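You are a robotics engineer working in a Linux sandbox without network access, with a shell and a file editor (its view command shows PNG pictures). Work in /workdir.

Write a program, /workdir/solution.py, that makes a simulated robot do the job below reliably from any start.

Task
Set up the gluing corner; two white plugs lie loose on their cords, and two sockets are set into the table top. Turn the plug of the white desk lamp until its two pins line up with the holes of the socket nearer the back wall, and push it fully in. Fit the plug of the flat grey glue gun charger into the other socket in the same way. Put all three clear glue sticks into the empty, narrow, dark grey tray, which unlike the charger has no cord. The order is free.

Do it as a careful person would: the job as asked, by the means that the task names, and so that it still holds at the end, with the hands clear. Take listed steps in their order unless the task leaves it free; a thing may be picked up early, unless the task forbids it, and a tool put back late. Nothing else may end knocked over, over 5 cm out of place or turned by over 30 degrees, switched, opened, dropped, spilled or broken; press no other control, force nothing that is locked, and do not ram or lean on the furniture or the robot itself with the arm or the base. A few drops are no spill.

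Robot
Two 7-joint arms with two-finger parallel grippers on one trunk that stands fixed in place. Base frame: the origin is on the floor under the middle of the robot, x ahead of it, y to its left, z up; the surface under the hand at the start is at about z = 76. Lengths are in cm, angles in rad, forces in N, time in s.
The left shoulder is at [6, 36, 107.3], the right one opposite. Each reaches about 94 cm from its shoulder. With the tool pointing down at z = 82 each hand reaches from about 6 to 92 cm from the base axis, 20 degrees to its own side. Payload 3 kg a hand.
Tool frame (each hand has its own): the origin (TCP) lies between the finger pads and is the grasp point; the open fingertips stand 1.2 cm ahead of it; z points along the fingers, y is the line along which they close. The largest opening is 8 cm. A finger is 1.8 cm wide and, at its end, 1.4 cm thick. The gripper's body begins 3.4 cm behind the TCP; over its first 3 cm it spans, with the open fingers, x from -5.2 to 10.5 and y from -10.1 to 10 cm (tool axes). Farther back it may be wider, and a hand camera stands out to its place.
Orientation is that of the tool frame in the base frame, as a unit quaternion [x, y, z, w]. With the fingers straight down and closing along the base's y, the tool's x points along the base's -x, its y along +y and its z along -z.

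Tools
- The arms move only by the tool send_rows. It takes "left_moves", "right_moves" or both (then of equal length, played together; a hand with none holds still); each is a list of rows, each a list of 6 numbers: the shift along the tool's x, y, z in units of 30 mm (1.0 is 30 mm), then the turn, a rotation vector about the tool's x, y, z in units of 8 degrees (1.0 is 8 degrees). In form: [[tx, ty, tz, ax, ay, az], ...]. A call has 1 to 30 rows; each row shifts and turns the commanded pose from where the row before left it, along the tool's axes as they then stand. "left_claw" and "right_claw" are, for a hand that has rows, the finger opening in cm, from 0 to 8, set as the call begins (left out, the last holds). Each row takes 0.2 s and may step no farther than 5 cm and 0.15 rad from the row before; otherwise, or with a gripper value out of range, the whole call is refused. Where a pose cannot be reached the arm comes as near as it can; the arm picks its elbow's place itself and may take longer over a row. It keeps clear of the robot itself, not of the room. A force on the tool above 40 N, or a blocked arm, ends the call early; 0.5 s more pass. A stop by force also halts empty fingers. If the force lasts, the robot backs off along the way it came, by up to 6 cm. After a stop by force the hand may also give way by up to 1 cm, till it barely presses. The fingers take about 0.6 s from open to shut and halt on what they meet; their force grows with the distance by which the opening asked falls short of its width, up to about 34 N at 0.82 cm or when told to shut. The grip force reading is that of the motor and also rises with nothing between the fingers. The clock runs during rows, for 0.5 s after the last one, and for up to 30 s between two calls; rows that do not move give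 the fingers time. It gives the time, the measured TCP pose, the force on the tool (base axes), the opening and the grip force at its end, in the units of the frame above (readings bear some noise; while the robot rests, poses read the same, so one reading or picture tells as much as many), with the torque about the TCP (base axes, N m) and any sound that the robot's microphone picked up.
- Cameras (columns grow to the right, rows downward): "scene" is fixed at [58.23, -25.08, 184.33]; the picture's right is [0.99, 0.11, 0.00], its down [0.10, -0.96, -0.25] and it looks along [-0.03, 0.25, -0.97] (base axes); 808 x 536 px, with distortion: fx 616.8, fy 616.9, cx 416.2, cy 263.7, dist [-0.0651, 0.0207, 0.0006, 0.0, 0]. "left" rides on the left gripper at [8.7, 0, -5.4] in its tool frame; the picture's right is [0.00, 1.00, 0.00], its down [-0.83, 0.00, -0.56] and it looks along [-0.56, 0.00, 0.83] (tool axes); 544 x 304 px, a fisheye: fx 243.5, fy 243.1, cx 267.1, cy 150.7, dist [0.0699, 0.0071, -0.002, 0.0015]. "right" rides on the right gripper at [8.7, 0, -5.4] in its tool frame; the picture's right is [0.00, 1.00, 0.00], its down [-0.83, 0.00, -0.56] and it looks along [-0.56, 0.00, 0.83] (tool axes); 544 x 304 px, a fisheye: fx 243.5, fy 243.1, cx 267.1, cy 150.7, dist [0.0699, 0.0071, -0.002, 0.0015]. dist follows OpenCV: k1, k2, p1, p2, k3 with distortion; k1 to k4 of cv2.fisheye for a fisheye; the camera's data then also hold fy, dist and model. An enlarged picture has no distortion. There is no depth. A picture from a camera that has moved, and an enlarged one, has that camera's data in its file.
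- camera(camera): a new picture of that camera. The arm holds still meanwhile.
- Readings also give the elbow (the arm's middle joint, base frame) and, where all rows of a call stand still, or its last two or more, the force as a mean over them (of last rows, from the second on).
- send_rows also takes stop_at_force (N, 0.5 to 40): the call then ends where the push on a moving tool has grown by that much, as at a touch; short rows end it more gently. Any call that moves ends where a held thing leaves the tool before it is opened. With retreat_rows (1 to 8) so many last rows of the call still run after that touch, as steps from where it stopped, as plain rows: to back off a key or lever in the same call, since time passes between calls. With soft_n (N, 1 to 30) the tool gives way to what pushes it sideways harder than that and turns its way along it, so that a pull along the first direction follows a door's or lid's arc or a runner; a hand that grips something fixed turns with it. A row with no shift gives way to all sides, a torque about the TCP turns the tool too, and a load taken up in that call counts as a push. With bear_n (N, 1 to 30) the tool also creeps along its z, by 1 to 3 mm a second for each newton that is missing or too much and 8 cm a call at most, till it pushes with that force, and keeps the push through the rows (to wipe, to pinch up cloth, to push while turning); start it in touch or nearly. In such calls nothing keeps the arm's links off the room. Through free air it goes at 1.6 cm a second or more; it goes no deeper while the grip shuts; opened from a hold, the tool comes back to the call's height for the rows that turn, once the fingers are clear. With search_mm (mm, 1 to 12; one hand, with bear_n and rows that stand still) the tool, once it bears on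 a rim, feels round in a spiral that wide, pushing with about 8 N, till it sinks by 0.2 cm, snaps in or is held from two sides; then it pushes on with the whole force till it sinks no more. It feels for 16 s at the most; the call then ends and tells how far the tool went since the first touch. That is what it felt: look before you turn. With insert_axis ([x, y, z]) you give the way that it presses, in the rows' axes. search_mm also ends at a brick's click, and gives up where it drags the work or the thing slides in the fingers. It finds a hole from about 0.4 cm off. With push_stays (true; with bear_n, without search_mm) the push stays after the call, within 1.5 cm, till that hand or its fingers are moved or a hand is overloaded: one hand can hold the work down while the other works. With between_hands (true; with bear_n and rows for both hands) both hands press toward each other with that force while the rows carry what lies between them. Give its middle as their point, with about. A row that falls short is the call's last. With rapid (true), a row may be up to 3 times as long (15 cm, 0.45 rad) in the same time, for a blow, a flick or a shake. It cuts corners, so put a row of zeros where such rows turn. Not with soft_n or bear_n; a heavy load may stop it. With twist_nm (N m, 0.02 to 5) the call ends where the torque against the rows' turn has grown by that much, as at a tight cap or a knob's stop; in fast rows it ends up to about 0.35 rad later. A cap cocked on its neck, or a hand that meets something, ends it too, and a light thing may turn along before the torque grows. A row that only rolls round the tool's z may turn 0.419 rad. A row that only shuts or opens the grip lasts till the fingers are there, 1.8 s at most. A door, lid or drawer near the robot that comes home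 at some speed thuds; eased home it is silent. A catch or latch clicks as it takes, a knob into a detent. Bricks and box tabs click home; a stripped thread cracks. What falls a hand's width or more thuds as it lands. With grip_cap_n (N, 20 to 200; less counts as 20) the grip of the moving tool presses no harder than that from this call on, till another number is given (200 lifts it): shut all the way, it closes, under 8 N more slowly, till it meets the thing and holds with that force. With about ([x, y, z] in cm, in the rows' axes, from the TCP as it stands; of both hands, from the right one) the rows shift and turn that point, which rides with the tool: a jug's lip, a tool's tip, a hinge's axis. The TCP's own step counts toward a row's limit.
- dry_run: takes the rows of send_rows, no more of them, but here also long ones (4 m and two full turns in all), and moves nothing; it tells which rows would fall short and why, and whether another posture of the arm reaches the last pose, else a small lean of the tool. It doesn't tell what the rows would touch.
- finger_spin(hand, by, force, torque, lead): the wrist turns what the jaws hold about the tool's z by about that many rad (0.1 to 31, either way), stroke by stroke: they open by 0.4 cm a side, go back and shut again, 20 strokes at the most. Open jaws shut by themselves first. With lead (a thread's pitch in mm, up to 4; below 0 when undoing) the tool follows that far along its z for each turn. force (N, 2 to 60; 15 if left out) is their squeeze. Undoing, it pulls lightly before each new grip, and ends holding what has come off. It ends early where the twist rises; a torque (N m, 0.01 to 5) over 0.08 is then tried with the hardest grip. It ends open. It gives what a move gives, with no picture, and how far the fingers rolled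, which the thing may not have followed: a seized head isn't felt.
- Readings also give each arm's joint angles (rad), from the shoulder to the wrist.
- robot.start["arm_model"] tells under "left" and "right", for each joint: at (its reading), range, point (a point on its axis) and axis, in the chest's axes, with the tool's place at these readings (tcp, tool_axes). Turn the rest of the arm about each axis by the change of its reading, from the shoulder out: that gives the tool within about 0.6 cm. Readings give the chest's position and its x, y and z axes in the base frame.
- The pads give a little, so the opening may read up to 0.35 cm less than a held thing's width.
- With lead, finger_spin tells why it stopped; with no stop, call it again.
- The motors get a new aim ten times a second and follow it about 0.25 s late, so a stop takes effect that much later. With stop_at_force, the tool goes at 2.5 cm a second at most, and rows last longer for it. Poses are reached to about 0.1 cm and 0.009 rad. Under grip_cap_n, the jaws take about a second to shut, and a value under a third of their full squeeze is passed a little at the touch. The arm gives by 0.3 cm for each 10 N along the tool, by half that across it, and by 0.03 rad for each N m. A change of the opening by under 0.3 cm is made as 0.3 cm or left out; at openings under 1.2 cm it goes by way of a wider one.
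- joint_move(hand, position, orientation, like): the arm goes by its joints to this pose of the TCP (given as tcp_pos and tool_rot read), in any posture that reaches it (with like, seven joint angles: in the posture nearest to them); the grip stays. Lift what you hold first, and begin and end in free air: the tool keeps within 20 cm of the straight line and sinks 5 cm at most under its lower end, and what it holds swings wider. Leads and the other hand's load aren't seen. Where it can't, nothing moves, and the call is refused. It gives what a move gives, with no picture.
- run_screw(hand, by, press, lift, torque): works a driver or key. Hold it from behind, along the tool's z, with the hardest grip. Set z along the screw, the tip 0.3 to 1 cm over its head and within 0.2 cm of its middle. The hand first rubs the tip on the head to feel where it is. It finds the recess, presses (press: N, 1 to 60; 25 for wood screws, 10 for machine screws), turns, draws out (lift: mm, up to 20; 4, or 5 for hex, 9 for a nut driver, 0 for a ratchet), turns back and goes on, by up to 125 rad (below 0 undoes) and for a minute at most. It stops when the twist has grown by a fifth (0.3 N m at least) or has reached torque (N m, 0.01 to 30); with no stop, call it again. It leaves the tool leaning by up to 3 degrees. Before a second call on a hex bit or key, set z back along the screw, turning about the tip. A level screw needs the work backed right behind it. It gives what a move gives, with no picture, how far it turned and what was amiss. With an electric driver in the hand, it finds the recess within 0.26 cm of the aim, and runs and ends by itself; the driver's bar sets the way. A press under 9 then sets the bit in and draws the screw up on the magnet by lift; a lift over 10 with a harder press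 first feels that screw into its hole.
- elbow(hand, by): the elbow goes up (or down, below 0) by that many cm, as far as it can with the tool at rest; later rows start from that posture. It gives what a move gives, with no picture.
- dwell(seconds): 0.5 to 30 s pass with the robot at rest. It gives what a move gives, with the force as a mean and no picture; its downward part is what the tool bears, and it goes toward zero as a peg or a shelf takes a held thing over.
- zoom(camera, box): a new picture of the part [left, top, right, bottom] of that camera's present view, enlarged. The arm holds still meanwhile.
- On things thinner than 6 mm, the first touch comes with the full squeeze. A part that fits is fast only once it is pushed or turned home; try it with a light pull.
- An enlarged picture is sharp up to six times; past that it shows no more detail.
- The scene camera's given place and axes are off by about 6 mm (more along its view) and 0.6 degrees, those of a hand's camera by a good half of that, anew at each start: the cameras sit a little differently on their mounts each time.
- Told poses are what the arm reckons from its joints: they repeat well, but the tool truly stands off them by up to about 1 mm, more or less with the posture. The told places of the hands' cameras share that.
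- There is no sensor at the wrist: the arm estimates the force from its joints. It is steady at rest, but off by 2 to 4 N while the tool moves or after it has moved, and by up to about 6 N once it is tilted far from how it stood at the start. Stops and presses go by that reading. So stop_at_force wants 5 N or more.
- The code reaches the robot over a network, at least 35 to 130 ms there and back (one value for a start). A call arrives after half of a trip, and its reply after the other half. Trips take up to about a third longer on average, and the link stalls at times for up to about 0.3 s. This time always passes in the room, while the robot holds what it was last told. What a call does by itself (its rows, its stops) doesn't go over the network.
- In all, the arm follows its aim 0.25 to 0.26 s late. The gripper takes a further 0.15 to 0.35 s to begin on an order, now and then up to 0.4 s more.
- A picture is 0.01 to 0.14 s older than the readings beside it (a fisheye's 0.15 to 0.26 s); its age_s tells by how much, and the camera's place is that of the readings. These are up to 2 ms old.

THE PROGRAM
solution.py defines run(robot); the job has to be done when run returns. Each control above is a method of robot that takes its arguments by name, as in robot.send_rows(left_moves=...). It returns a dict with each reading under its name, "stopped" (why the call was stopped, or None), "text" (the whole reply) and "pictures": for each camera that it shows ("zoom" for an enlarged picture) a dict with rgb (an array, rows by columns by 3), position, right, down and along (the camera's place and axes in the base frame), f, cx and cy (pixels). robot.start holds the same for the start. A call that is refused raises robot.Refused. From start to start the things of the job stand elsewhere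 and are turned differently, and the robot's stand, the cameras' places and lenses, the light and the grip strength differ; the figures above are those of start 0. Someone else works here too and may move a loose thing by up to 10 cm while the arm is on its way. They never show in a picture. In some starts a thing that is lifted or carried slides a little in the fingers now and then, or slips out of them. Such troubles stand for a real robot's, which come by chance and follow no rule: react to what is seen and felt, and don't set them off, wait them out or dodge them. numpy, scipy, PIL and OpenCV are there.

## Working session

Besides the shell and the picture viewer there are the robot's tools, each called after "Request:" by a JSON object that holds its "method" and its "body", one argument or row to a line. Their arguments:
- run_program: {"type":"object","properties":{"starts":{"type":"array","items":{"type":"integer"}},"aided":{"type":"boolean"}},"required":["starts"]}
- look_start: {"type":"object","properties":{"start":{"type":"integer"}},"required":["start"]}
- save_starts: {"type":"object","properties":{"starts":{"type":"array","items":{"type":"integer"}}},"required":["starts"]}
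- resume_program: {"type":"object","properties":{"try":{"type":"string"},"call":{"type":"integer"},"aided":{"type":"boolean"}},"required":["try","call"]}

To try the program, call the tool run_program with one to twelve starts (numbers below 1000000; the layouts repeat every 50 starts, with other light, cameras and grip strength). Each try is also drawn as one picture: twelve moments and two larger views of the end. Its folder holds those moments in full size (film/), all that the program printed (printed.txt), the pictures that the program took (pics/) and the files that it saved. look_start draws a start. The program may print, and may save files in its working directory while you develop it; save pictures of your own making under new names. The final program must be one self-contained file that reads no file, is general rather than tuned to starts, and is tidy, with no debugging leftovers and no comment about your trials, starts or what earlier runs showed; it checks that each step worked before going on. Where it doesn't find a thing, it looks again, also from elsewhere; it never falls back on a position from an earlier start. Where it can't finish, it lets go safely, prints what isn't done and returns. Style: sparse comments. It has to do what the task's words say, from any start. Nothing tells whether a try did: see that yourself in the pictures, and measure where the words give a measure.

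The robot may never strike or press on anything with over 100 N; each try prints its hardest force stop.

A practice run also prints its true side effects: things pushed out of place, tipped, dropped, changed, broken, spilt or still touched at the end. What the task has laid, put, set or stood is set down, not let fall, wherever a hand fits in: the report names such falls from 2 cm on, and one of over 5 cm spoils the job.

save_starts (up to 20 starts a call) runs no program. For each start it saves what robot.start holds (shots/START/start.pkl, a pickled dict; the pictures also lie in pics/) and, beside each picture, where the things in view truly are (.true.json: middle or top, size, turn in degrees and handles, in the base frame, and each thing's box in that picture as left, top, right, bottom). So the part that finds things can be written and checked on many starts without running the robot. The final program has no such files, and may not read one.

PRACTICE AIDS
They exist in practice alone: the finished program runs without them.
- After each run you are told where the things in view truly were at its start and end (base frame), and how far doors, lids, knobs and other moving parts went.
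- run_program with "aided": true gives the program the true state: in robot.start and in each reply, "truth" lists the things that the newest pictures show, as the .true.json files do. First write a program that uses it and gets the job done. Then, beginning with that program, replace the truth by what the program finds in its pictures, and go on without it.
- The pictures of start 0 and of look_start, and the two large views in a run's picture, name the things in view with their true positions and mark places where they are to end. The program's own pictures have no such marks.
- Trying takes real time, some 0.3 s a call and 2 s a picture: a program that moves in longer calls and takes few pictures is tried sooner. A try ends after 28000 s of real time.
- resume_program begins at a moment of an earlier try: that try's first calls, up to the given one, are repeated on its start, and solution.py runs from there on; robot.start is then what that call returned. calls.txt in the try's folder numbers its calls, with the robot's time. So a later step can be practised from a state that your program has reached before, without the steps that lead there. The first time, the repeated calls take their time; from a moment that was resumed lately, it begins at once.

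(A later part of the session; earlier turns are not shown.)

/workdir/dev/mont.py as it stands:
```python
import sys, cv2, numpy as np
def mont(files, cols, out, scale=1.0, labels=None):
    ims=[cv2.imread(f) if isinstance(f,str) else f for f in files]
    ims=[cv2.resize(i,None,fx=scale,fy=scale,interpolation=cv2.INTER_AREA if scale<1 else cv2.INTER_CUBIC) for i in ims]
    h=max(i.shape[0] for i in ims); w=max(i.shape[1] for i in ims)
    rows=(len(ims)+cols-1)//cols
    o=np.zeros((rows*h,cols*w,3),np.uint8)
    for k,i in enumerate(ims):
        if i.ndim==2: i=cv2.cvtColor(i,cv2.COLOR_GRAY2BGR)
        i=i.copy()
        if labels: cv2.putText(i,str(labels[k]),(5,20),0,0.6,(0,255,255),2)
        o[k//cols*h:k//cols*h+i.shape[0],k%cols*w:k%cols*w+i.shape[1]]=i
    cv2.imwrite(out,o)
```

```bash
cd /workdir && ls && cat dev/dbg.py dev/replay.py dev/sv.py dev/lg.sh dev/ed.py dev/build.py && ls -d */ | head -50
```

```text
dev
pics
runs
shots
solution.py
src
start0


import re as _re, time as _time
_S = {"clock": 0, "n": 0, "truth": None, "pic": 0}


def _fmt(x):
    if isinstance(x, np.ndarray): return "[" + " ".join(_fmt(v) for v in x) + "]"
    if isinstance(x, (float, np.floating)): return f"{x:.2f}"
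    if isinstance(x, (list, tuple)): return "(" + " ".join(_fmt(v) for v in x) + ")"
    return str(x)


def note(*a):
    with open("log.txt", "a") as f:
        f.write(f"[{_S['n']} {_S['clock']:.0f}s] " + " ".join(_fmt(x) for x in a) + "\n")


def note_call(name, arguments, reply):
    _S["n"] += 1
    _S["clock"] = reply.get("clock", _S["clock"])
    if reply.get("truth"): _S["truth"] = reply["truth"]
    if reply.get("stopped"): note("   stopped:", reply["stopped"][:110])
    for line in reply["text"].split("\n"):
        if name not in ("zoom", "camera") and not line.startswith(("left_", "right_", "chest", "clock", "right joints", "left joints", "stopped in", "stops so far")):
            note("   text:", line[:200])


def check(name, centre, frame=None):
    things = [t for t in _S["truth"] or [] if t["name"].endswith(name) and "centre" in t and t.get("size")]
    if not things: return
    t = min(things, key=lambda t: norm(np.array(t["centre"]) - centre))
    extra = [] if frame is None else ["yaw err", wrap(np.degrees(bearing(frame[:, 0])) - t["yaw"], 360 if "plug" in name else 180), "tilt", np.degrees(np.arccos(min(frame[2, 2], 1))), "true", t["tilt"]]
    note("      TRUTH", t["name"], "err", centre - t["centre"], "z", t["centre"][2], *extra)


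def _plain(x):
    if isinstance(x, View):
        return ("view", {**{k: v for k, v in vars(x).items() if k not in ("rgb", "cache")}, "key": int(x.rgb[::7, ::11].astype(int).sum())})
    if isinstance(x, Pose): return ("pose", (x.centre, x.frame, x.score))
    if isinstance(x, Scene): return ("scene", {k: _plain(v) for k, v in vars(x).items()})
    if isinstance(x, dict): return ("dict", {k: _plain(v) for k, v in x.items()})
    if isinstance(x, (list, tuple)): return ("list", [_plain(v) for v in x])
    return ("raw", x)


def dump(kind, **things):
    import pickle
    with open("dump.pkl", "ab") as f:
        pickle.dump((kind, _S["n"], _S["truth"], _plain(things)), f)
import sys,time,pickle,types; sys.path.insert(0,'/workdir/dev')
from data import *
exec(src())
def note(*a): pass
check=dump=note_call=note
np.set_printoptions(precision=2,suppress=True,linewidth=170)
def records(pattern,kinds):
    for run in sorted(glob.glob(f'/workdir/runs/{pattern}')):
        if not os.path.exists(run+'/dump.pkl'): continue
        if not os.path.exists(run+'/keys.json'):
            json.dump({int(cv2.imread(f)[::7,::11].astype(int).sum()):f for f in glob.glob(run+'/pics/*.png')},open(run+'/keys.json','w'))
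        keys=json.load(open(run+'/keys.json'))
        def make(x):
            t,v=x
            if t=='view':
                o=View.__new__(View); vars(o).update(v); o.cache={}; o.file=keys[str(v['key'])]; o.rgb=cv2.imread(o.file)[...,::-1].copy(); return o
            if t=='pose': return Pose(*v)
            if t=='scene':
                o=Scene(make(v['table'])); vars(o).update({k:make(w) for k,w in v.items()}); return o
            if t=='dict': return {k:make(w) for k,w in v.items()}
            if t=='list': return [make(w) for w in v]
            return v
        with open(run+'/dump.pkl','rb') as f:
            while True:
                try: kind,n,tr,things=pickle.load(f)
                except EOFError: break
                if kind in kinds:
                    r=types.SimpleNamespace(**make(things)); r.kind,r.n,r.truth,r.run=kind,n,tr or [],os.path.basename(run); r.start=int(run.split('start')[-1]); yield r
def nearest(r,name,p):
    T=[t for t in r.truth if t['name'].endswith(name) and 'centre' in t and t.get('size')]
    return min(T,key=lambda t:norm(np.array(t['centre'])-p)) if T else None
def draw_plug(view,pose,img=None,colour=(0,0,255)):
    img=view.rgb[...,::-1].copy() if img is None else img
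    pts,w=FINE_PLUG.outline(pose.local(view.position)[None])[:2]
    for p in view.project(pose.world(pts[0][w[0]>0])): cv2.circle(img,(int(round(p[0])),int(round(p[1]))),1,colour,-1)
    return img
def sheet(imgs,cols,size=(400,400),out='/workdir/dev/a.png'):
    imgs=[cv2.resize(i,size,interpolation=cv2.INTER_AREA) for i in imgs]; imgs+=[imgs[0]*0]*(-len(imgs)%cols)
    cv2.imwrite(out,np.vstack([np.hstack(imgs[i:i+cols]) for i in range(0,len(imgs),cols)]))
def label(img,text,s=0.8): cv2.putText(img,str(text),(5,int(28*s)),0,s,(0,255,255),2); return img
# sv.py RUNPATTERN [indices] : top views of the surveys, with what was recognised
from replay import *
imgs=[]; want=[int(a) for a in sys.argv[2].split(',')] if len(sys.argv)>2 and sys.argv[2]!='all' else None
ur=eval(sys.argv[3]) if len(sys.argv)>3 else (-62,10,-16,36)
runs={}
for r in records(sys.argv[1],['survey']): runs.setdefault(r.run,[]).append(r)
for R in runs.values():
  for k in (want if want else range(len(R))):
    if k>=len(R): continue
    r=R[k]; S=r.scene; top=table_view(r.views,S.table,77.5,0.09,ur[:2],ur[2:])
    im=np.clip(top.rgb*150/np.median(top.rgb),0,255).astype(np.uint8)[...,::-1].copy()
    P=lambda p:tuple(int(v) for v in top.pixels(p))
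    for n,c in zip(PLUGS,((0,0,255),(255,0,0))):
        if n in S.plugs:
            cv2.line(im,P(S.plugs[n].centre),P(S.plugs[n].world([0,-2,0])),c,2)
            for q in S.cords[n][::3]: cv2.circle(im,P(q),2,c,-1)
        if n in S.devices: cv2.circle(im,P(S.outlet(n)),6,c,1)
    if S.tray: cv2.circle(im,P(S.tray.centre),5,(0,255,0),2)
    for s in S.sticks: cv2.circle(im,P(s.centre),8,(0,255,0),1)
    imgs.append(label(im[::-1].copy(),'%d/%d'%(r.start,r.n)))
h,w=imgs[0].shape[:2]; cols=int(sys.argv[4]) if len(sys.argv)>4 else 2; W=1560//cols
sheet(imgs,cols,(W,W*h//w))
#!/bin/bash
# lg.sh RUN [from-pattern]: the plug part of a log
f=$(ls -d /workdir/runs/$1*| head -1)/log.txt
sed -n "/STEP ${2:-\(lamp\|charger\)}/,\$p" $f | grep -v "\] push \|\] boxes\|\] sticks\|\] windings\|TRUTH socket" | sed 's/      TRUTH craft/ T/; s/      TRUTH glue gun/ T/; s/stopped: stopped in//; s/(right hand): the force on the tool//' | cut -c1-${3:-150}
import os; os.chdir('/workdir')
def sub(p,a,b,n=1):
    s=open(p).read(); assert s.count(a)>=1,(p,a); open(p,'w').write(s.replace(a,b) if n==0 else s.replace(a,b,n))
def between(p,a,b,new):
    s=open(p).read(); i=s.index(a); j=s.index(b,i) if b else len(s); open(p,'w').write(s[:i]+new+s[j:])
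A,B,C,D,E,F,G,H,I,J=['src/'+n+'.py' for n in 'a_geom b_kin c_cam d_fit e_find f_cord g_robot h_plan i_scene j_job'.split()]
import sys,glob
s=''.join(open(f).read() for f in sorted(glob.glob('/workdir/src/*.py')))
if 'final' in sys.argv: s=''.join(l for l in s.splitlines(True) if not l.rstrip().endswith('# dbg'))
else: s+=open('/workdir/dev/dbg.py').read()
compile(s,'solution.py','exec')
open('/workdir/solution.py','w').write(s); print(len(s.splitlines()),'lines')
dev/
pics/
runs/
shots/
src/
start0/
```

```bash
cd /workdir && cat dev/t_geo.py dev/t_plan.py dev/data.py dev/t_look.py; ls dev
```

```text
from replay import *
rows=[]
for i in range(50):
    T=truth(i); sh=np.array([6,-36,0]); o=T['o']; tb=Pose(o,yawed(T['ang']))
    m=T['start']['arm_model']['right']; ch=Chain(m,np.array(T['start']['chest position'])); sh=ch.shoulder
    d=norm((o-sh)[:2]); a=np.degrees(wrap(T['ang']-bearing(o-sh)))
    def P(t): 
        c=np.array(t['centre']); l=tb.local(c); return '(%3.0f,%3.0f) d%3.0f y%4.0f t%2d'%(l[0],l[1],norm((c-sh)[:2]),np.degrees(wrap(np.radians(t['yaw'])-T['ang'])),t['tilt'])
    rows.append((d,'%2d d %.1f a %3.0f | %s | %s'%(i,d,a,P(T['lamp']),P(T['chg']))))
for d,r in sorted(rows,reverse=True): print(r)
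import sys; sys.path.insert(0,'/workdir/dev')
from data import *
import time
exec(src())
def note(*a): pass
def check(*a): pass
def note_call(*a): pass
class FR:
    def __init__(s,d): s.start=d
def one(i):
    T=truth(i); J=Job(FR(T['start'])); table=Pose(T['o']+[0,0,.9],yawed(T['ang'])); S=J.scene=Scene(table)
    S.plugs={n:Pose(np.r_[T[k]['centre'][:2],79.05],yawed(np.radians(T[k]['yaw']))) for n,k in (('lamp','lamp'),('charger','chg'))}
    S.devices['lamp']=Pose(table.world([-3,25,-.9]),table.frame@yawed(np.pi))
    if T['charger']: S.devices['charger']=Pose(T['charger']['centre'],yawed(np.radians(T['charger']['yaw'])))
    out=[]; t=time.time(); arm=J.rig.arms[0]
    for n in PLUGS:
        S.windings[n]=0; B=S.blocks(n+' plug'); P=S.plugs[n]
        pl=J.plan_plug(B,n,P)
        out.append('NONE' if not pl else '%.1f pitch %d off %.1f turn %d W %d>%d drag %.0f %s'%(pl.cost,np.degrees(np.arcsin(pl.grasp.frame[2,0])),pl.grasp.centre[1],np.degrees(pl.goal.turn),np.degrees(S.winding(n,P)),np.degrees(S.winding(n,P,pl.goal)),S.drag(n,pl.goal),('PIVOT' if pl.goal.seat else '')+(' FETCH %s'%table.local(pl.goal.centre)[:2].round() if pl.handling is PLUG_CORNERS else '')+(' skew %d'%np.degrees(pl.skew) if pl.skew else '')))
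    return '%d %s %.0fs'%(i,' | '.join(out),time.time()-t)
from multiprocessing import Pool
with Pool(2) as p:
    for r in p.imap(one,list(map(int,sys.argv[1:])) or range(50)): print(r)
import sys,glob,json,os; sys.path.insert(0,'/workdir/dev')
from lib import load,frame
from mont import mont
def src(*names):
    return ''.join(open(f).read() for f in sorted(glob.glob('/workdir/src/*.py')) if not names or os.path.basename(f)[0] in names)
import cv2, numpy as np
def pic(f):
    d=json.load(open(f[:-4]+'.json')); d['rgb']=cv2.imread(f)[...,::-1].copy(); return d
def runpics(run):
    return [(os.path.basename(f)[:-4],pic(f)) for f in sorted(glob.glob(run+'/pics/*.png'))]
def truth(layout):
    d,T=load(layout%50); o,u,v=frame(T)
    g=lambda n:[t for t in T if t['name']==n and 'centre' in t]
    return dict(o=np.r_[o,76],ang=np.arctan2(u[1],u[0]),lamp=g('craft lamp plug')[0],chg=g('glue gun charger plug')[0],charger=(g('glue gun charger') or [None])[0],tray=(g('glue stick tray') or [None])[0],sticks=g('hot glue stick'),start=d)
def u8(x,lo,hi): return np.clip((x-lo)/(hi-lo)*255,0,255).astype(np.uint8)
from replay import *
from multiprocessing import Pool
R=list(records(sys.argv[1],['plug']))
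def one(i):
    r=R[i]; p=fit_plug(r.view,r.plug.centre,1.6,r.scene.floor,bearing(r.plug.frame[:,0]))
    s=min(r.scene.sockets.values(),key=lambda s:norm(s.centre-p.centre)); q=fit_plugged(r.view,s) if norm((s.centre-r.plug.centre)[:2])<3 else None
    t=nearest(r,'plug',p.centre)
    f=lambda p:'s%.2f tilt %.0f/%d yaw %.0f %s'%(p.score,np.degrees(p.tilt),t['tilt'],wrap(np.degrees(bearing(p.frame[:,0]))-t['yaw'],360),p.world([0,0,-.95])-t['centre'])
    return '%d/%d %s %s'%(r.start,r.n,f(p),'| '+f(q) if q else '')
with Pool(2) as P: print(*P.map(one,range(len(R))),sep='\n')
a.png
build.py
core0.py
crop.py
data.py
dbg.py
e1.py
e2.py
e3.py
e4.py
e5.py
e6.py
e7.py
ed.py
exp.py
held.pkl
kin0.py
lg.sh
lib.py
m0.png
m12.png
m16.png
m4.png
m8.png
mm.py
mont.py
replay.py
sets.py
sv.py
t0.png
t1.png
t_cal.py
t_cal2.py
t_cal3.py
t_cal4.py
t_cord.py
t_geo.py
t_h2.py
t_h3.py
t_held.py
t_home.py
t_look.py
t_pad.py
t_plan.py
t_plug.py
t_scene.py
t_sock.py
t_stick.py
t_tray.py
t_tray2.py
t_why.py
t_why2.py
t_why3.py
t_wind.py
```

```bash
cd /workdir && ls runs | tail -12; dev/lg.sh '016_*start5' lamp 170 | head -150
```

```text
015_start5
015_start8
016_start204
016_start206
016_start209
016_start210
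016_start211
016_start212
016_start24
016_start29
016_start5
016_start8
[59 86s] STEP lamp
[59 86s] plan right 23.33 grasp [0.00 0.00 0.40] 0.00 skew 0.00 goal [-10.70 1.91 2.00] turn 0.00
[59 86s] travel right [85.78 -12.11 86.26] 0.51
[61 104s] plug seen [-0.73 -0.24 -0.05] 0.56 24.36
[61 104s]  T lamp plug err [-0.30 -0.01 -0.01] z 78.00 yaw err -0.19 tilt 24.36 true 25
[61 104s] plan right 22.68 grasp [0.00 0.00 0.40] 0.00 skew 0.00 goal [-9.38 0.72 1.95] turn 0.00
[64 112s] carry cost 22.61 0.03 turn 0.00
[74 122s] plugs (((-26.00 20.00) 0.98 -12.50 1.60 21.50 18.50) ((-9.00 2.00) 0.98 -6.40 -10.80 20.50 19.50) ((-17.00 14.00) 0.57 -21.90 -17.90 23.50 19.50))
[74 122s]  T lamp plug err [0.48 0.14 -0.06] z 78.10 yaw err -0.44 tilt 26.83 true 27
[74 122s]  T charger plug err [0.38 0.19 0.02] z 78.10 yaw err 0.50 tilt 9.04 true 8
[74 122s] STEP lamp
[74 122s] plan right 14.37 grasp [-0.00 -1.50 0.32] 0.00 skew 0.00 goal [-6.19 -0.00 2.07] turn 16.84
[74 122s] travel right [84.00 -13.92 85.53] 0.52
[76 140s] plug seen [-0.76 -0.34 0.02] 0.51 26.35
[76 140s]  T lamp plug err [-0.30 -0.14 -0.04] z 78.10 yaw err -0.26 tilt 26.35 true 27
[76 140s] plan right 13.88 grasp [-0.00 -1.50 0.32] 0.00 skew 0.00 goal [-6.19 -0.00 2.07] turn 16.66
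[80 147s] held [1.68 0.14 0.31] was [1.46 0.02 0.34] [3.40 1.25 -0.50] 0.48
[80 147s]  T lamp plug err [-0.22 -0.15 0.06] z 78.10 yaw err -0.39 tilt 26.33 true 27
[82 149s] held [1.74 0.10 0.30] was [1.68 0.14 0.31] [0.34 0.00 0.35] 0.52
[82 149s]  T lamp plug err [-0.22 -0.04 0.16] z 80.40 yaw err 1.41 tilt 26.35 true 26
[82 149s] carry cost 7.46 0.07 turn 16.53
[82 149s] winding -99.98 pivot tilt 29.79 drag 0
[84 152s] held [1.70 0.13 0.43] was [1.74 0.10 0.30] [-1.89 1.09 0.20] 0.53
[84 152s]  T lamp plug err [-0.12 -0.15 0.05] z 80.10 yaw err 0.23 tilt 30.84 true 30
[86 157s] pivoted [-0.29 2.69 -0.86] [-0.01 0.04 -0.03] lean [28.40 45.00]
[89 159s] held [1.61 0.04 0.41] was [0.84 0.14 1.54] [0.17 46.39 -0.25] 0.30
[89 159s]  T lamp plug err [-0.23 -0.12 -0.18] z 83.10 yaw err -0.08 tilt 46.29 true 49
[89 159s] carry cost 7.60 0.13 turn -0.55
[89 159s] winding -99.98 pivot tilt 29.79 drag 0
[91 162s] held [1.69 0.11 0.36] was [1.61 0.04 0.41] [0.44 3.99 -0.52] 0.54
[91 162s]  T lamp plug err [-0.07 -0.17 0.11] z 80.30 yaw err 0.23 tilt 34.06 true 32
[93 168s] pivoted [-1.59 2.28 0.18] [-0.02 -0.05 -0.10] lean [28.85 45.00]
[96 170s] held [1.32 -0.04 0.63] was [0.81 0.13 1.53] [-0.14 41.01 -0.90] 0.21
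[96 170s]  T lamp plug err [-0.28 0.09 -0.62] z 83.20 yaw err 0.26 tilt 41.02 true 51
[96 170s] carry cost 9.28 0.10 turn -0.39
[96 170s] winding -99.98 pivot tilt 29.79 drag 0
[98 172s] held [1.52 0.07 0.49] was [1.32 -0.04 0.63] [0.57 5.96 0.46] 0.34
[98 172s]  T lamp plug err [-0.26 -0.07 -0.23] z 80.70 yaw err 0.48 tilt 35.69 true 39
[100 177s] pivoted [0.34 2.44 0.33] [-0.00 -0.08 -0.04] lean [33.63 45.00]
[103 179s] held [1.20 0.02 0.84] was [0.67 0.09 1.44] [0.05 36.17 -0.62] 0.20
[103 179s]  T lamp plug err [-0.34 -0.06 -0.97] z 83.30 yaw err 0.62 tilt 36.17 true 51
[103 179s] carry cost 9.59 0.07 turn -0.49
[103 179s] winding -99.98 pivot tilt 29.79 drag 0
[105 181s] held [1.34 0.04 0.53] was [1.20 0.02 0.84] [-0.03 13.20 -0.67] 0.34
[105 181s]  T lamp plug err [-0.35 0.00 -0.42] z 81.10 yaw err 1.04 tilt 42.90 true 45
[107 185s] pivoted [-0.12 3.23 -0.09] [-0.00 -0.03 -0.03] lean [38.44 45.00]
[110 187s] held [1.46 -0.02 0.56] was [0.46 0.06 1.36] [-0.31 43.62 -0.97] 0.21
[110 187s]  T lamp plug err [-0.30 0.01 -0.58] z 83.40 yaw err 0.37 tilt 43.52 true 51
[110 187s] carry cost 8.33 0.12 turn -0.54
[110 187s] winding -99.98 pivot tilt 29.79 drag 0
[112 190s] held [1.57 0.07 0.41] was [1.46 -0.02 0.56] [0.23 5.93 -0.02] 0.34
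[112 190s]  T lamp plug err [-0.30 -0.08 -0.17] z 80.70 yaw err 0.66 tilt 35.90 true 38
[114 196s] pivoted [-1.41 2.88 -0.03] [0.07 -0.03 -0.11] lean [31.38 45.00]
[117 198s] held [1.25 0.07 0.78] was [0.70 0.09 1.46] [0.14 37.18 -0.18] 0.21
[117 198s]  T lamp plug err [-0.38 -0.07 -0.88] z 83.20 yaw err 0.34 tilt 37.19 true 52
[117 198s] carry cost 9.43 0.08 turn -0.01
[117 198s] winding -99.98 pivot tilt 29.79 drag 0
[119 200s] held [1.40 0.02 0.45] was [1.25 0.07 0.78] [0.16 12.59 -1.10] 0.33
[119 200s]  T lamp plug err [-0.32 0.02 -0.43] z 81.20 yaw err 1.27 tilt 42.20 true 44
[121 204s] pivoted [-1.66 2.55 0.35] [-0.06 0.08 -0.12] lean [37.46 45.00]
[123 207s] SETBACK the pins do not find the holes
[132 218s] plugs (((-26.00 20.00) 0.96 -12.50 1.30 21.50 18.50) ((-3.00 0.00) 0.88 -10.80 -14.40 21.00 22.00) ((1.00 3.00) 0.62 -17.50 -20.70 19.50 19.50) ((-17.00 15.00)
[132 218s]  T lamp plug err [0.28 0.04 0.10] z 79.00 yaw err -6.21 tilt 13.64 true 26
[132 218s]  T charger plug err [0.30 0.16 -0.01] z 78.10 yaw err 0.73 tilt 10.05 true 9
[132 218s] STEP charger
[132 218s] plan right 0.91 grasp [0.00 0.00 0.70] -10.00 skew 0.00 goal [-19.50 -0.00 1.20] turn -78.33
[132 218s] travel right [67.84 3.44 86.71] 0.47
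[134 234s] plug seen [-0.45 -0.00 0.30] 0.49 8.21
[134 234s]  T charger plug err [-0.14 0.18 0.28] z 78.10 yaw err -0.26 tilt 8.21 true 9
[134 234s] plan right 0.41 grasp [0.00 0.00 0.70] 0.00 skew 0.00 goal [-19.50 -0.00 1.20] turn -77.35
[138 240s] held [-0.08 0.12 0.98] was [0.06 -0.03 0.68] [-0.14 -1.03 -0.41] 0.34
[138 240s]  T charger plug err [-0.09 0.33 -0.04] z 78.10 yaw err 0.12 tilt 7.10 true 10
[140 242s] held [-0.46 0.02 1.18] was [-0.08 0.12 0.98] [0.61 -0.75 0.61] 0.29
[140 242s]  T charger plug err [0.09 0.65 -0.26] z 80.60 yaw err -0.40 tilt 6.37 true 10
[140 242s] carry cost 0.18 0.15 turn -77.14
[140 242s] winding 68.73 seat tilt 0.00 drag 0
[142 247s] socket seen [-0.14 -0.03 0.00] 0.28 0.69
[143 247s] held [-0.22 0.12 1.03] was [-0.46 0.02 1.18] [-0.82 -3.79 -1.20] 0.29
[143 247s]  T charger plug err [0.35 0.16 -0.06] z 82.30 yaw err 1.11 tilt 3.82 true 1
[145 250s] held [-0.14 0.16 0.85] was [-0.22 0.12 1.03] [0.87 4.42 0.85] 0.34
[145 250s]  T charger plug err [0.22 0.15 0.09] z 80.70 yaw err 0.38 tilt 2.38 true 2
[148 255s] touch 0.83 [-3.10 -0.76 6.26]
[152 260s]    text: heard: snap
[153 262s] eased 79.14 [3.82 0.26 3.73]
[154 262s] held [0.44 0.07 0.60] was [-0.14 0.16 0.85] [-0.18 1.86 -0.41] 0.34
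[154 262s]  T charger plug err [-0.38 0.04 0.40] z 77.20 yaw err 0.57 tilt 1.90 true 1
[154 262s] end 1.45 [3.82 0.26 3.73] True
[156 266s] press lean 0.00
[156 266s] travel right [75.00 -16.72 84.50] 0.01
[160 273s] press touch [0.02 0.00 0.05] [0.46 0.47 1.61]
[167 283s] eased 80.50 [2.80 2.57 2.63]
[167 283s] pressed [-0.28 -0.06 0.00] True
[170 285s] press seen [-0.10 -0.02 0.04] 0.38
[170 285s]  T charger plug err [0.10 0.16 -0.01] z 77.20 yaw err 0.03 tilt 0.00 true 0
[176 290s] plugs (((-20.00 -0.00) 1.00 -12.50 6.10 21.50 18.00) ((-3.00 1.00) 0.86 -6.80 -12.50 21.50 19.50) ((1.00 3.00) 0.63 -15.50 -16.70 19.50 19.50) ((1.00 -1.00) 0.
[176 290s]  T lamp plug err [0.26 0.05 0.09] z 79.00 yaw err -5.32 tilt 14.25 true 26
[176 290s]  T charger plug err [0.20 0.18 -0.05] z 77.20 yaw err 0.39 tilt 0.00 true 0
[176 290s] STEP lamp
[176 290s] plan right 12.21 grasp [-0.00 -1.10 0.42] 39.00 skew 0.00 goal [-0.26 -0.00 1.19] turn -2.29
[176 290s] travel right [90.11 -15.24 87.21] 0.63
[178 310s] plug seen [-0.66 -0.55 -0.23] 0.38 20.60
[178 310s]  T lamp plug err [-0.33 -0.18 -0.11] z 79.00 yaw err 0.29 tilt 20.60 true 26
[178 310s] plan right 12.84 grasp [-0.00 -1.10 0.42] 39.00 skew 0.00 goal [-0.26 -0.00 1.19] turn -7.90
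[180 314s]    text: the right forearm leant on something, up to 26 N
[181 315s]     row 1 (right hand): the arm was blocked (forearm on something outside); the commanded pose is now t
[181 315s]    text: the right forearm leant on something, up to 29 N
[182 315s] held [-0.01 0.07 1.36] was [0.14 0.08 1.19] [1.47 -6.11 1.98] 0.36
[182 315s]  T lamp plug err [-0.35 -0.24 -0.46] z 79.10 yaw err -0.67 tilt 13.26 true 26
[183 317s]    text: the right forearm leant on something, up to 14 N
[184 317s] held [-0.29 0.00 1.53] was [-0.01 0.07 1.36] [-1.01 5.33 -2.62] 0.38
[184 317s]  T lamp plug err [-0.29 -0.16 -0.81] z 81.40 yaw err -0.16 tilt 17.73 true 25
[184 317s] carry cost 5.77 0.60 turn -7.15
[184 317s] winding -80.40 seat tilt 5.16 drag 0
[186 319s] socket seen [-0.62 -0.56 0.00] -0.67 0.70
[187 319s] held [-0.09 0.06 1.41] was [-0.29 0.00 1.53] [0.33 -5.84 1.14] 0.40
[187 319s]  T lamp plug err [-0.55 -0.20 -0.50] z 82.90 yaw err 0.63 tilt 1.40 true 13
[189 322s] held [-0.13 0.05 1.39] was [-0.09 0.06 1.41] [0.39 9.06 1.12] 0.43
[189 322s]  T lamp plug err [-0.42 -0.21 -0.48] z 81.10 yaw err 0.31 tilt 11.39 true 16
[194 329s]     row 7  changed by as much as was asked; the commanded pose now l
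[194 329s] touch 0.38 [-0.47 -0.44 1.26]
[195 333s]     row 2 (right hand): it sank and bears again, or is held from two sides; the commanded pose is now t
[195 333s]    text: the right tool went since the first touch: [-0.42, 0.0, -0.58]
[195 333s] search 0.97 [-2.69 -0.19 7.92]
[205 348s] eased 79.93 [22.76 7.48 -2.77]
[206 348s] held [-0.05 0.04 1.24] was [-0.13 0.05 1.39] [-1.42 -0.67 -4.09] 0.37
[206 348s]  T lamp plug err [-0.50 -0.13 -0.53] z 78.60 yaw err 1.63 tilt 7.83 true 14
[206 348s] end 0.99 [22.76 7.48 -2.77] False
[208 352s] press lean -50.00
[208 352s] travel right [93.60 -16.20 84.68] 0.10
[213 360s]     row 10  changed by as much as was asked; the commanded pose now 
[213 360s] press touch [0.17 0.04 0.70] [0.85 0.42 9.70]
[224 376s] eased 81.41 [2.72 0.48 1.19]
[224 376s] pressed [0.25 -0.06 0.73] False
[227 379s] press seen [0.35 -0.03 0.29] 0.15
[227 379s]  T lamp plug err [0.04 -0.23 -0.36] z 77.80 yaw err 0.97 tilt 0.00 true 2
[227 379s] SETBACK the plug does not go fully in
[235 387s] plugs (((-20.00 -0.00) 1.00 -12.50 6.70 21.50 18.00) ((-0.00 0.00) 0.76 -9.60 -17.30 21.50 24.50) ((-3.00 -1.00) 0.66 -14.00 -19.80 21.50 25.00))
[235 387s]  T lamp plug err [-0.43 0.46 1.19] z 77.80 yaw err 178.35 tilt 24.46 true 2
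[235 387s]  T charger plug err [0.20 0.18 -0.05] z 77.20 yaw err 0.39 tilt 0.00 true 0
[235 387s] STEP lamp
[235 387s] SETBACK no grasp was found
[246 410s] plugs (((-20.00 -0.00) 1.00 -12.50 6.30 21.50 18.00) ((-0.00 0.00) 0.76 -5.60 -17.10 20.50 23.50) ((-4.00 -1.00) 0.65 -14.30 -20.00 21.50 25.00))
[246 410s]  T lamp plug err [0.02 0.51 1.19] z 77.80 yaw err 1.15 tilt 5.13 true 2
[246 410s]  T charger plug err [0.20 0.18 -0.05] z 77.20 yaw err 0.39 tilt 0.00 true 0
[246 410s] STEP lamp
[246 410s] plan right 20.17 grasp [-0.00 -1.50 0.32] 45.00 skew 0.00 goal [0.00 0.00 1.20] turn -0.76
[246 410s] travel right [92.74 -15.45 87.16] 0.66
[248 428s] plug seen [-0.22 -0.69 -0.88] 0.42 5.13
[248 428s]  T lamp plug err [-0.18 -0.15 0.31] z 77.80 yaw err 0.15 tilt 5.13 true 2
[248 428s] plan right 20.19 grasp [-0.00 -1.50 0.32] 45.00 skew 0.00 goal [0.00 0.00 1.20] turn 0.25
```

```bash
cd /workdir && python3 dev/t_geo.py
```

```text
49 d 91.3 a  -8 | (-17, 22) d 81 y -87 t24 | (-24,  8) d 70 y 171 t 1
29 d 91.0 a  -7 | ( -7, 12) d 86 y -15 t 1 | (-17,  6) d 76 y -79 t 0
10 d 90.7 a  -5 | (-19, 24) d 79 y  31 t 1 | (-49,  9) d 45 y 168 t 8
46 d 90.5 a  -6 | (-12,  7) d 80 y 166 t 0 | (-38, -5) d 52 y-122 t12
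 5 d 90.5 a -10 | ( -8,  4) d 83 y-104 t25 | (-26, 20) d 73 y 166 t 8
12 d 90.3 a -12 | ( -5, 13) d 89 y -54 t 1 | (-39, -5) d 51 y -20 t 8
 4 d 90.2 a  -6 | ( -8,  3) d 82 y  34 t 2 | (-14, 13) d 79 y-111 t 9
43 d 90.0 a -13 | (-17, 13) d 78 y   5 t 1 | (-12,  7) d 80 y  21 t 0
40 d 89.9 a  -9 | (-15,  7) d 77 y-129 t10 | (-44, -1) d 46 y-143 t11
32 d 89.7 a -15 | (  4, 10) d 96 y -66 t 2 | ( -9,  6) d 83 y  58 t 1
20 d 89.5 a  -6 | ( -8,  3) d 82 y-156 t10 | (-20,  7) d 71 y  29 t 2
 0 d 89.3 a -12 | (-21, 20) d 77 y-161 t36 | (-30, -3) d 59 y 163 t 1
30 d 89.2 a -14 | ( -9, 12) d 84 y -21 t 0 | (-36, -6) d 53 y 154 t 1
42 d 89.0 a -13 | (-18, 21) d 81 y  80 t 1 | (-21,  8) d 72 y -40 t12
14 d 88.8 a  -8 | (-21, 17) d 73 y -26 t36 | (-33,  8) d 58 y 158 t 1
31 d 88.6 a  -9 | (-17, 29) d 82 y  57 t 2 | (-45,  1) d 45 y 144 t 1
 1 d 88.3 a -42 | ( -7, 10) d 90 y-137 t 9 | (-47,  2) d 64 y  31 t12
27 d 87.7 a  -8 | (-15, 10) d 75 y 112 t 0 | (-12, -6) d 75 y  54 t 5
33 d 87.6 a  -2 | (-19, 25) d 74 y -22 t 3 | (-42, -2) d 46 y -43 t 6
21 d 87.5 a -14 | (-19, 17) d 77 y-171 t11 | (-11, -5) d 76 y-173 t 1
13 d 86.9 a  -9 | (-15, 14) d 76 y 119 t 0 | (-44,  1) d 44 y  44 t 6
25 d 86.8 a  -6 | ( -5, 11) d 84 y-125 t 0 | (-25, 17) d 67 y-102 t 6
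39 d 86.5 a -10 | ( -9, -1) d 77 y-121 t38 | (-18, 20) d 76 y  99 t 0
34 d 86.5 a -43 | (-19,  7) d 79 y-157 t15 | (-39, -1) d 63 y 147 t 0
48 d 85.8 a  -8 | (-13, -7) d 72 y  85 t 2 | (-12,  3) d 74 y  47 t29
 2 d 85.7 a -14 | (  0,  8) d 88 y-151 t 1 | (-11, -4) d 74 y 102 t 1
22 d 85.2 a  -6 | (-11,  6) d 76 y 149 t 1 | (-41,  6) d 46 y  68 t 1
 7 d 85.2 a -37 | ( -8,  0) d 79 y-161 t 0 | (-19, 21) d 87 y  41 t 4
36 d 85.1 a  -9 | (-13,  3) d 73 y -95 t15 | (-16, 16) d 74 y-117 t 0
47 d 84.9 a  -8 | ( -7, 12) d 81 y  -9 t 1 | (-23, 10) d 65 y  36 t10
28 d 84.6 a -33 | (-17, 24) d 88 y  18 t 0 | (-51, 15) d 64 y-106 t13
17 d 84.6 a  -7 | (-25, 16) d 65 y 102 t 2 | (-44, -1) d 41 y -71 t17
16 d 84.5 a -40 | (-19, 14) d 82 y -81 t23 | (-39,  5) d 64 y  -4 t 0
 6 d 84.4 a -38 | ( -8,  3) d 80 y-179 t34 | (-23, 10) d 75 y  64 t 2
38 d 84.0 a -37 | (-22, 22) d 86 y  75 t 2 | (-19, 15) d 81 y 135 t 1
 9 d 83.3 a -33 | (  2,  9) d 90 y 163 t 0 | (-53,  5) d 53 y-107 t12
44 d 82.9 a -34 | ( -1, 12) d 89 y-166 t 1 | (-38,  8) d 62 y-168 t 4
 8 d 82.7 a -34 | (  3,  8) d 89 y -96 t 0 | (-19, -6) d 64 y 173 t 3
11 d 82.4 a -42 | (  0, 13) d 92 y 155 t 7 | (-17, 16) d 84 y 105 t 4
23 d 82.1 a -39 | (-12,  7) d 78 y-163 t 6 | (-42, 11) d 66 y  60 t 0
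37 d 82.0 a -40 | ( -8,  2) d 77 y -67 t11 | (-19, 15) d 81 y-122 t 7
26 d 81.6 a -40 | ( -6, 11) d 85 y -85 t 3 | (-14,  0) d 72 y-167 t 4
18 d 81.3 a -40 | (-24, 16) d 78 y  85 t 0 | (-10,  8) d 79 y-164 t 1
19 d 78.8 a -32 | ( -9,  7) d 76 y -29 t 4 | (-21, 15) d 73 y -40 t 7
45 d 77.9 a -27 | (  3, 13) d 87 y -21 t 1 | (-11,  1) d 69 y  71 t 4
24 d 77.8 a -32 | (-20, 21) d 77 y -41 t 0 | (-30,  7) d 60 y  52 t 1
41 d 77.7 a -31 | ( -8,  4) d 74 y -86 t11 | (-54, -5) d 37 y-177 t 2
 3 d 76.9 a -39 | (-25, 18) d 75 y  99 t 2 | (-40, 16) d 67 y 175 t14
35 d 76.7 a -33 | (  0, 11) d 84 y -12 t 0 | (-47, -2) d 44 y -56 t 4
15 d 76.1 a -31 | (-23, 16) d 69 y  21 t 3 | (-14,  8) d 70 y -84 t 0
```

```bash
cd /workdir && grep -n "press\|STEP\|SETBACK\|\] end\|winding \|\] plan\|snap\|leant" runs/016_start210/log.txt | cut -c1-170 | head -70; ls runs/016_start5/pics | awk -F_ '$1>200 && $1<260' | grep png | tr '\n' ' '
```

```text
13:[16 11s] STEP lamp
14:[16 11s] plan right 12.51 grasp [0.00 1.10 0.42] 45.00 skew 0.00 goal [-0.26 -0.00 1.19] turn 60.62
18:[18 32s] plan right 15.29 grasp [0.00 1.10 0.42] 45.00 skew 11.00 goal [-0.26 -0.00 1.19] turn 59.51
24:[24 40s] winding 100.72 seat tilt 5.16 drag 0.30
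40:[40 61s] end 0.89 [10.35 0.16 0.51] False
41:[42 65s] press lean -60.00
44:[46 72s] press touch [0.13 -0.05 0.70] [2.32 0.41 -1.05]
49:[50 77s]    text: the right forearm leant on something, up to 51 N
50:[50 77s]    text: hardest press of base, trunk or arm so far: 40 N
52:[50 77s] pressed [0.54 -0.10 0.88] False
53:[51 78s]    text: the right forearm leant on something, up to 20 N
54:[51 78s]    text: hardest press of base, trunk or arm so far: 40 N
55:[52 79s]    text: hardest press of base, trunk or arm so far: 40 N
56:[53 79s] press seen [-0.12 -0.22 0.48] 0.40
58:[53 79s] SETBACK the plug does not go fully in
59:[54 86s]    text: hardest press of base, trunk or arm so far: 40 N
66:[62 86s] STEP charger
67:[62 86s] plan right 5.35 grasp [0.00 0.00 0.70] 0.00 skew 0.00 goal [-19.50 0.00 1.20] turn 100.76
69:[63 105s]    text: hardest press of base, trunk or arm so far: 40 N
72:[64 105s] plan right 5.09 grasp [0.00 0.00 0.70] 0.00 skew 0.00 goal [-19.50 0.00 1.20] turn 101.87
73:[65 107s]    text: hardest press of base, trunk or arm so far: 40 N
74:[66 109s]    text: hardest press of base, trunk or arm so far: 40 N
75:[67 111s]    text: hardest press of base, trunk or arm so far: 40 N
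78:[69 112s]    text: hardest press of base, trunk or arm so far: 40 N
82:[70 112s] winding -44.78 seat tilt 0.00 drag 10.81
83:[71 119s]    text: hardest press of base, trunk or arm so far: 40 N
88:[74 121s]    text: hardest press of base, trunk or arm so far: 40 N
91:[76 123s]    text: hardest press of base, trunk or arm so far: 40 N
92:[77 124s]    text: hardest press of base, trunk or arm so far: 40 N
93:[78 126s]    text: hardest press of base, trunk or arm so far: 40 N
95:[79 128s]    text: hardest press of base, trunk or arm so far: 40 N
97:[80 129s]    text: hardest press of base, trunk or arm so far: 40 N
99:[81 130s]    text: hardest press of base, trunk or arm so far: 40 N
101:[82 132s]    text: hardest press of base, trunk or arm so far: 40 N
103:[83 133s]    text: heard: snap
104:[83 133s]    text: hardest press of base, trunk or arm so far: 40 N
106:[84 135s]    text: hardest press of base, trunk or arm so far: 40 N
110:[85 135s] end 1.91 [2.91 0.04 4.50] True
111:[86 137s]    text: hardest press of base, trunk or arm so far: 40 N
112:[87 139s]    text: hardest press of base, trunk or arm so far: 40 N
113:[88 145s]    text: hardest press of base, trunk or arm so far: 40 N
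120:[97 145s] STEP lamp
121:[97 145s] plan right 20.40 grasp [0.00 1.50 0.32] 45.00 skew 0.00 goal [0.00 0.00 1.20] turn 0.46
123:[98 167s]    text: hardest press of base, trunk or arm so far: 40 N
126:[99 167s] plan right 20.41 grasp [0.00 1.50 0.32] 45.00 skew 0.00 goal [0.00 0.00 1.20] turn 0.40
127:[100 170s]    text: hardest press of base, trunk or arm so far: 40 N
128:[101 172s]    text: hardest press of base, trunk or arm so far: 40 N
129:[102 174s]    text: hardest press of base, trunk or arm so far: 40 N
132:[104 175s]    text: hardest press of base, trunk or arm so far: 40 N
136:[105 175s] winding 100.23 seat tilt 0.00 drag 0
137:[106 178s]    text: hardest press of base, trunk or arm so far: 40 N
142:[109 180s]    text: hardest press of base, trunk or arm so far: 40 N
145:[111 182s]    text: hardest press of base, trunk or arm so far: 40 N
146:[112 183s]    text: hardest press of base, trunk or arm so far: 40 N
147:[113 185s]    text: hardest press of base, trunk or arm so far: 40 N
149:[114 187s]    text: hardest press of base, trunk or arm so far: 40 N
151:[115 188s]    text: hardest press of base, trunk or arm so far: 40 N
153:[116 190s]    text: hardest press of base, trunk or arm so far: 40 N
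155:[117 191s]    text: hardest press of base, trunk or arm so far: 40 N
159:[118 191s] end 1.26 [2.36 1.39 6.55] False
160:[119 193s]    text: hardest press of base, trunk or arm so far: 40 N
161:[120 195s]    text: hardest press of base, trunk or arm so far: 40 N
162:[120 195s] press lean -60.00
164:[121 197s]    text: hardest press of base, trunk or arm so far: 40 N
165:[122 198s]    text: hardest press of base, trunk or arm so far: 40 N
166:[123 199s]    text: hardest press of base, trunk or arm so far: 40 N
168:[124 201s]    text: the right forearm leant on something, up to 76 N
169:[124 201s]    text: hardest press of base, trunk or arm so far: 45 N
170:[124 201s] press touch [0.31 0.54 1.81] [1.29 0.85 0.11]
172:[125 202s]    text: the right forearm leant on something, up to 72 N
201_zoom.png 202_zoom.png 203_zoom.png 206_zoom.png 210_zoom.png 212_zoom.png 214_zoom.png 215_zoom.png 217_zoom.png 236_zoom.png 258_zoom.png 
```

```bash
cd /workdir && sed -n '/\[208 /,/\[227 /p' runs/016_start5/log.txt | cut -c1-200; cat dev/mm.py; cat dev/exp.py; cat dev/e7.py | head -60
```

```text
[208 352s] press lean -50.00
[208 352s] travel right [93.60 -16.20 84.68] 0.10
[213 360s]    stopped: stopped in row 10 (right hand): the force on the tool changed by as much as was asked; the commanded pose now 
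[213 360s] press touch [0.17 0.04 0.70] [0.85 0.42 9.70]
[214 362s] push 81.37 [1.31 0.18 4.71] False
[215 363s] push 81.36 [1.41 0.05 9.66] False
[216 364s] push 81.27 [1.96 -0.18 14.23] False
[217 366s] push 81.21 [2.45 -0.30 18.50] False
[218 367s] push 81.21 [1.54 -0.21 23.55] False
[219 369s] push 81.20 [1.87 -1.25 28.21] False
[220 370s] push 81.16 [1.60 -0.62 30.05] False
[221 371s] push 81.16 [1.64 -0.50 32.13] False
[222 372s] push 81.16 [1.68 -0.49 32.09] False
[223 374s] push 81.14 [1.89 -0.57 33.51] False
[224 376s] eased 81.41 [2.72 0.48 1.19]
[224 376s] pressed [0.25 -0.06 0.73] False
[227 379s] press seen [0.35 -0.03 0.29] 0.15
import sys,glob; sys.path.insert(0,'/workdir/dev')
from mont import mont
run=glob.glob(f'/workdir/runs/{sys.argv[1]}*')[0]
cols=int(sys.argv[2]); sc=float(sys.argv[3]); ids=sys.argv[4:]
f=[glob.glob(f'{run}/pics/{int(i):03d}_*.png')[0] for i in ids]
mont(f,cols,'/workdir/dev/a.png',sc,ids)
import sys,glob
s=''.join(open(f).read() for f in sorted(glob.glob('/workdir/src/*.py')))+open('/workdir/dev/dbg.py').read()+'''
def tr(J,name,cam="right"):
    J.rig.call("camera",camera=cam)
    t=[t for t in _S["truth"] if t["name"]==name and "centre" in t]
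    return t[0] if t else None
def show(J,tag,name,cam="right"):
    t=tr(J,name,cam); a=J.rig.arms[0]
    note(tag,"gap %.2f"%a.gap,"F",a.force,"tool yaw %.0f"%np.degrees(a.point[5]),t and (t["centre"],t["yaw"],t["tilt"])); return t
def setup(robot):
    J=Job(robot); J.find_table(); return J
'''+open(sys.argv[1]).read()
compile(s,'solution.py','exec'); open('/workdir/solution.py','w').write(s)
def run(robot):
    J=setup(robot); arm=J.rig.arms[0]; S=J.scene; u=S.table.frame[:,0]
    note(arm.chain.low,arm.chain.high)
    for lean in (50,40):
        F=tool_frame(bearing(u),np.radians(lean))
        J.travel(arm,Pose(S.table.world([-6,0,8]),F),4.8)
        for d in (-5,-3,-2,-1.5,-1,-0.5,0,0.5):
            c=S.table.world([d,0,4.0]); arm.go(c,F)
            p=arm.pose
            note(lean,d,"spare want %.2f got %.2f"%(arm.chain.spare_reach(c[None],F[None])[0],arm.chain.spare_reach(p.centre[None],p.frame[None])[0]),"err",S.table.local(p.centre)-S.table.local(c),np.degrees(rotvec(p.frame@F.T)),arm.joints,arm.force)
```

```bash
cd /workdir && python3 dev/mm.py '016_start5' 3 0.9 206 210 212 214 215 217 2>&1 | tail -2; ls runs/016_start5 runs/016_start5/film
```

```text
runs/016_start5:
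calls.txt
dump.pkl
film
film.png
log.txt
pics
printed.txt
solution.py

runs/016_start5/film:
00_0s.png
01_25s.png
02_56s.png
03_81s.png
04_117s.png
05_157s.png
06_207s.png
07_247s.png
08_310s.png
09_386s.png
10_456s.png
11_506s.png
```

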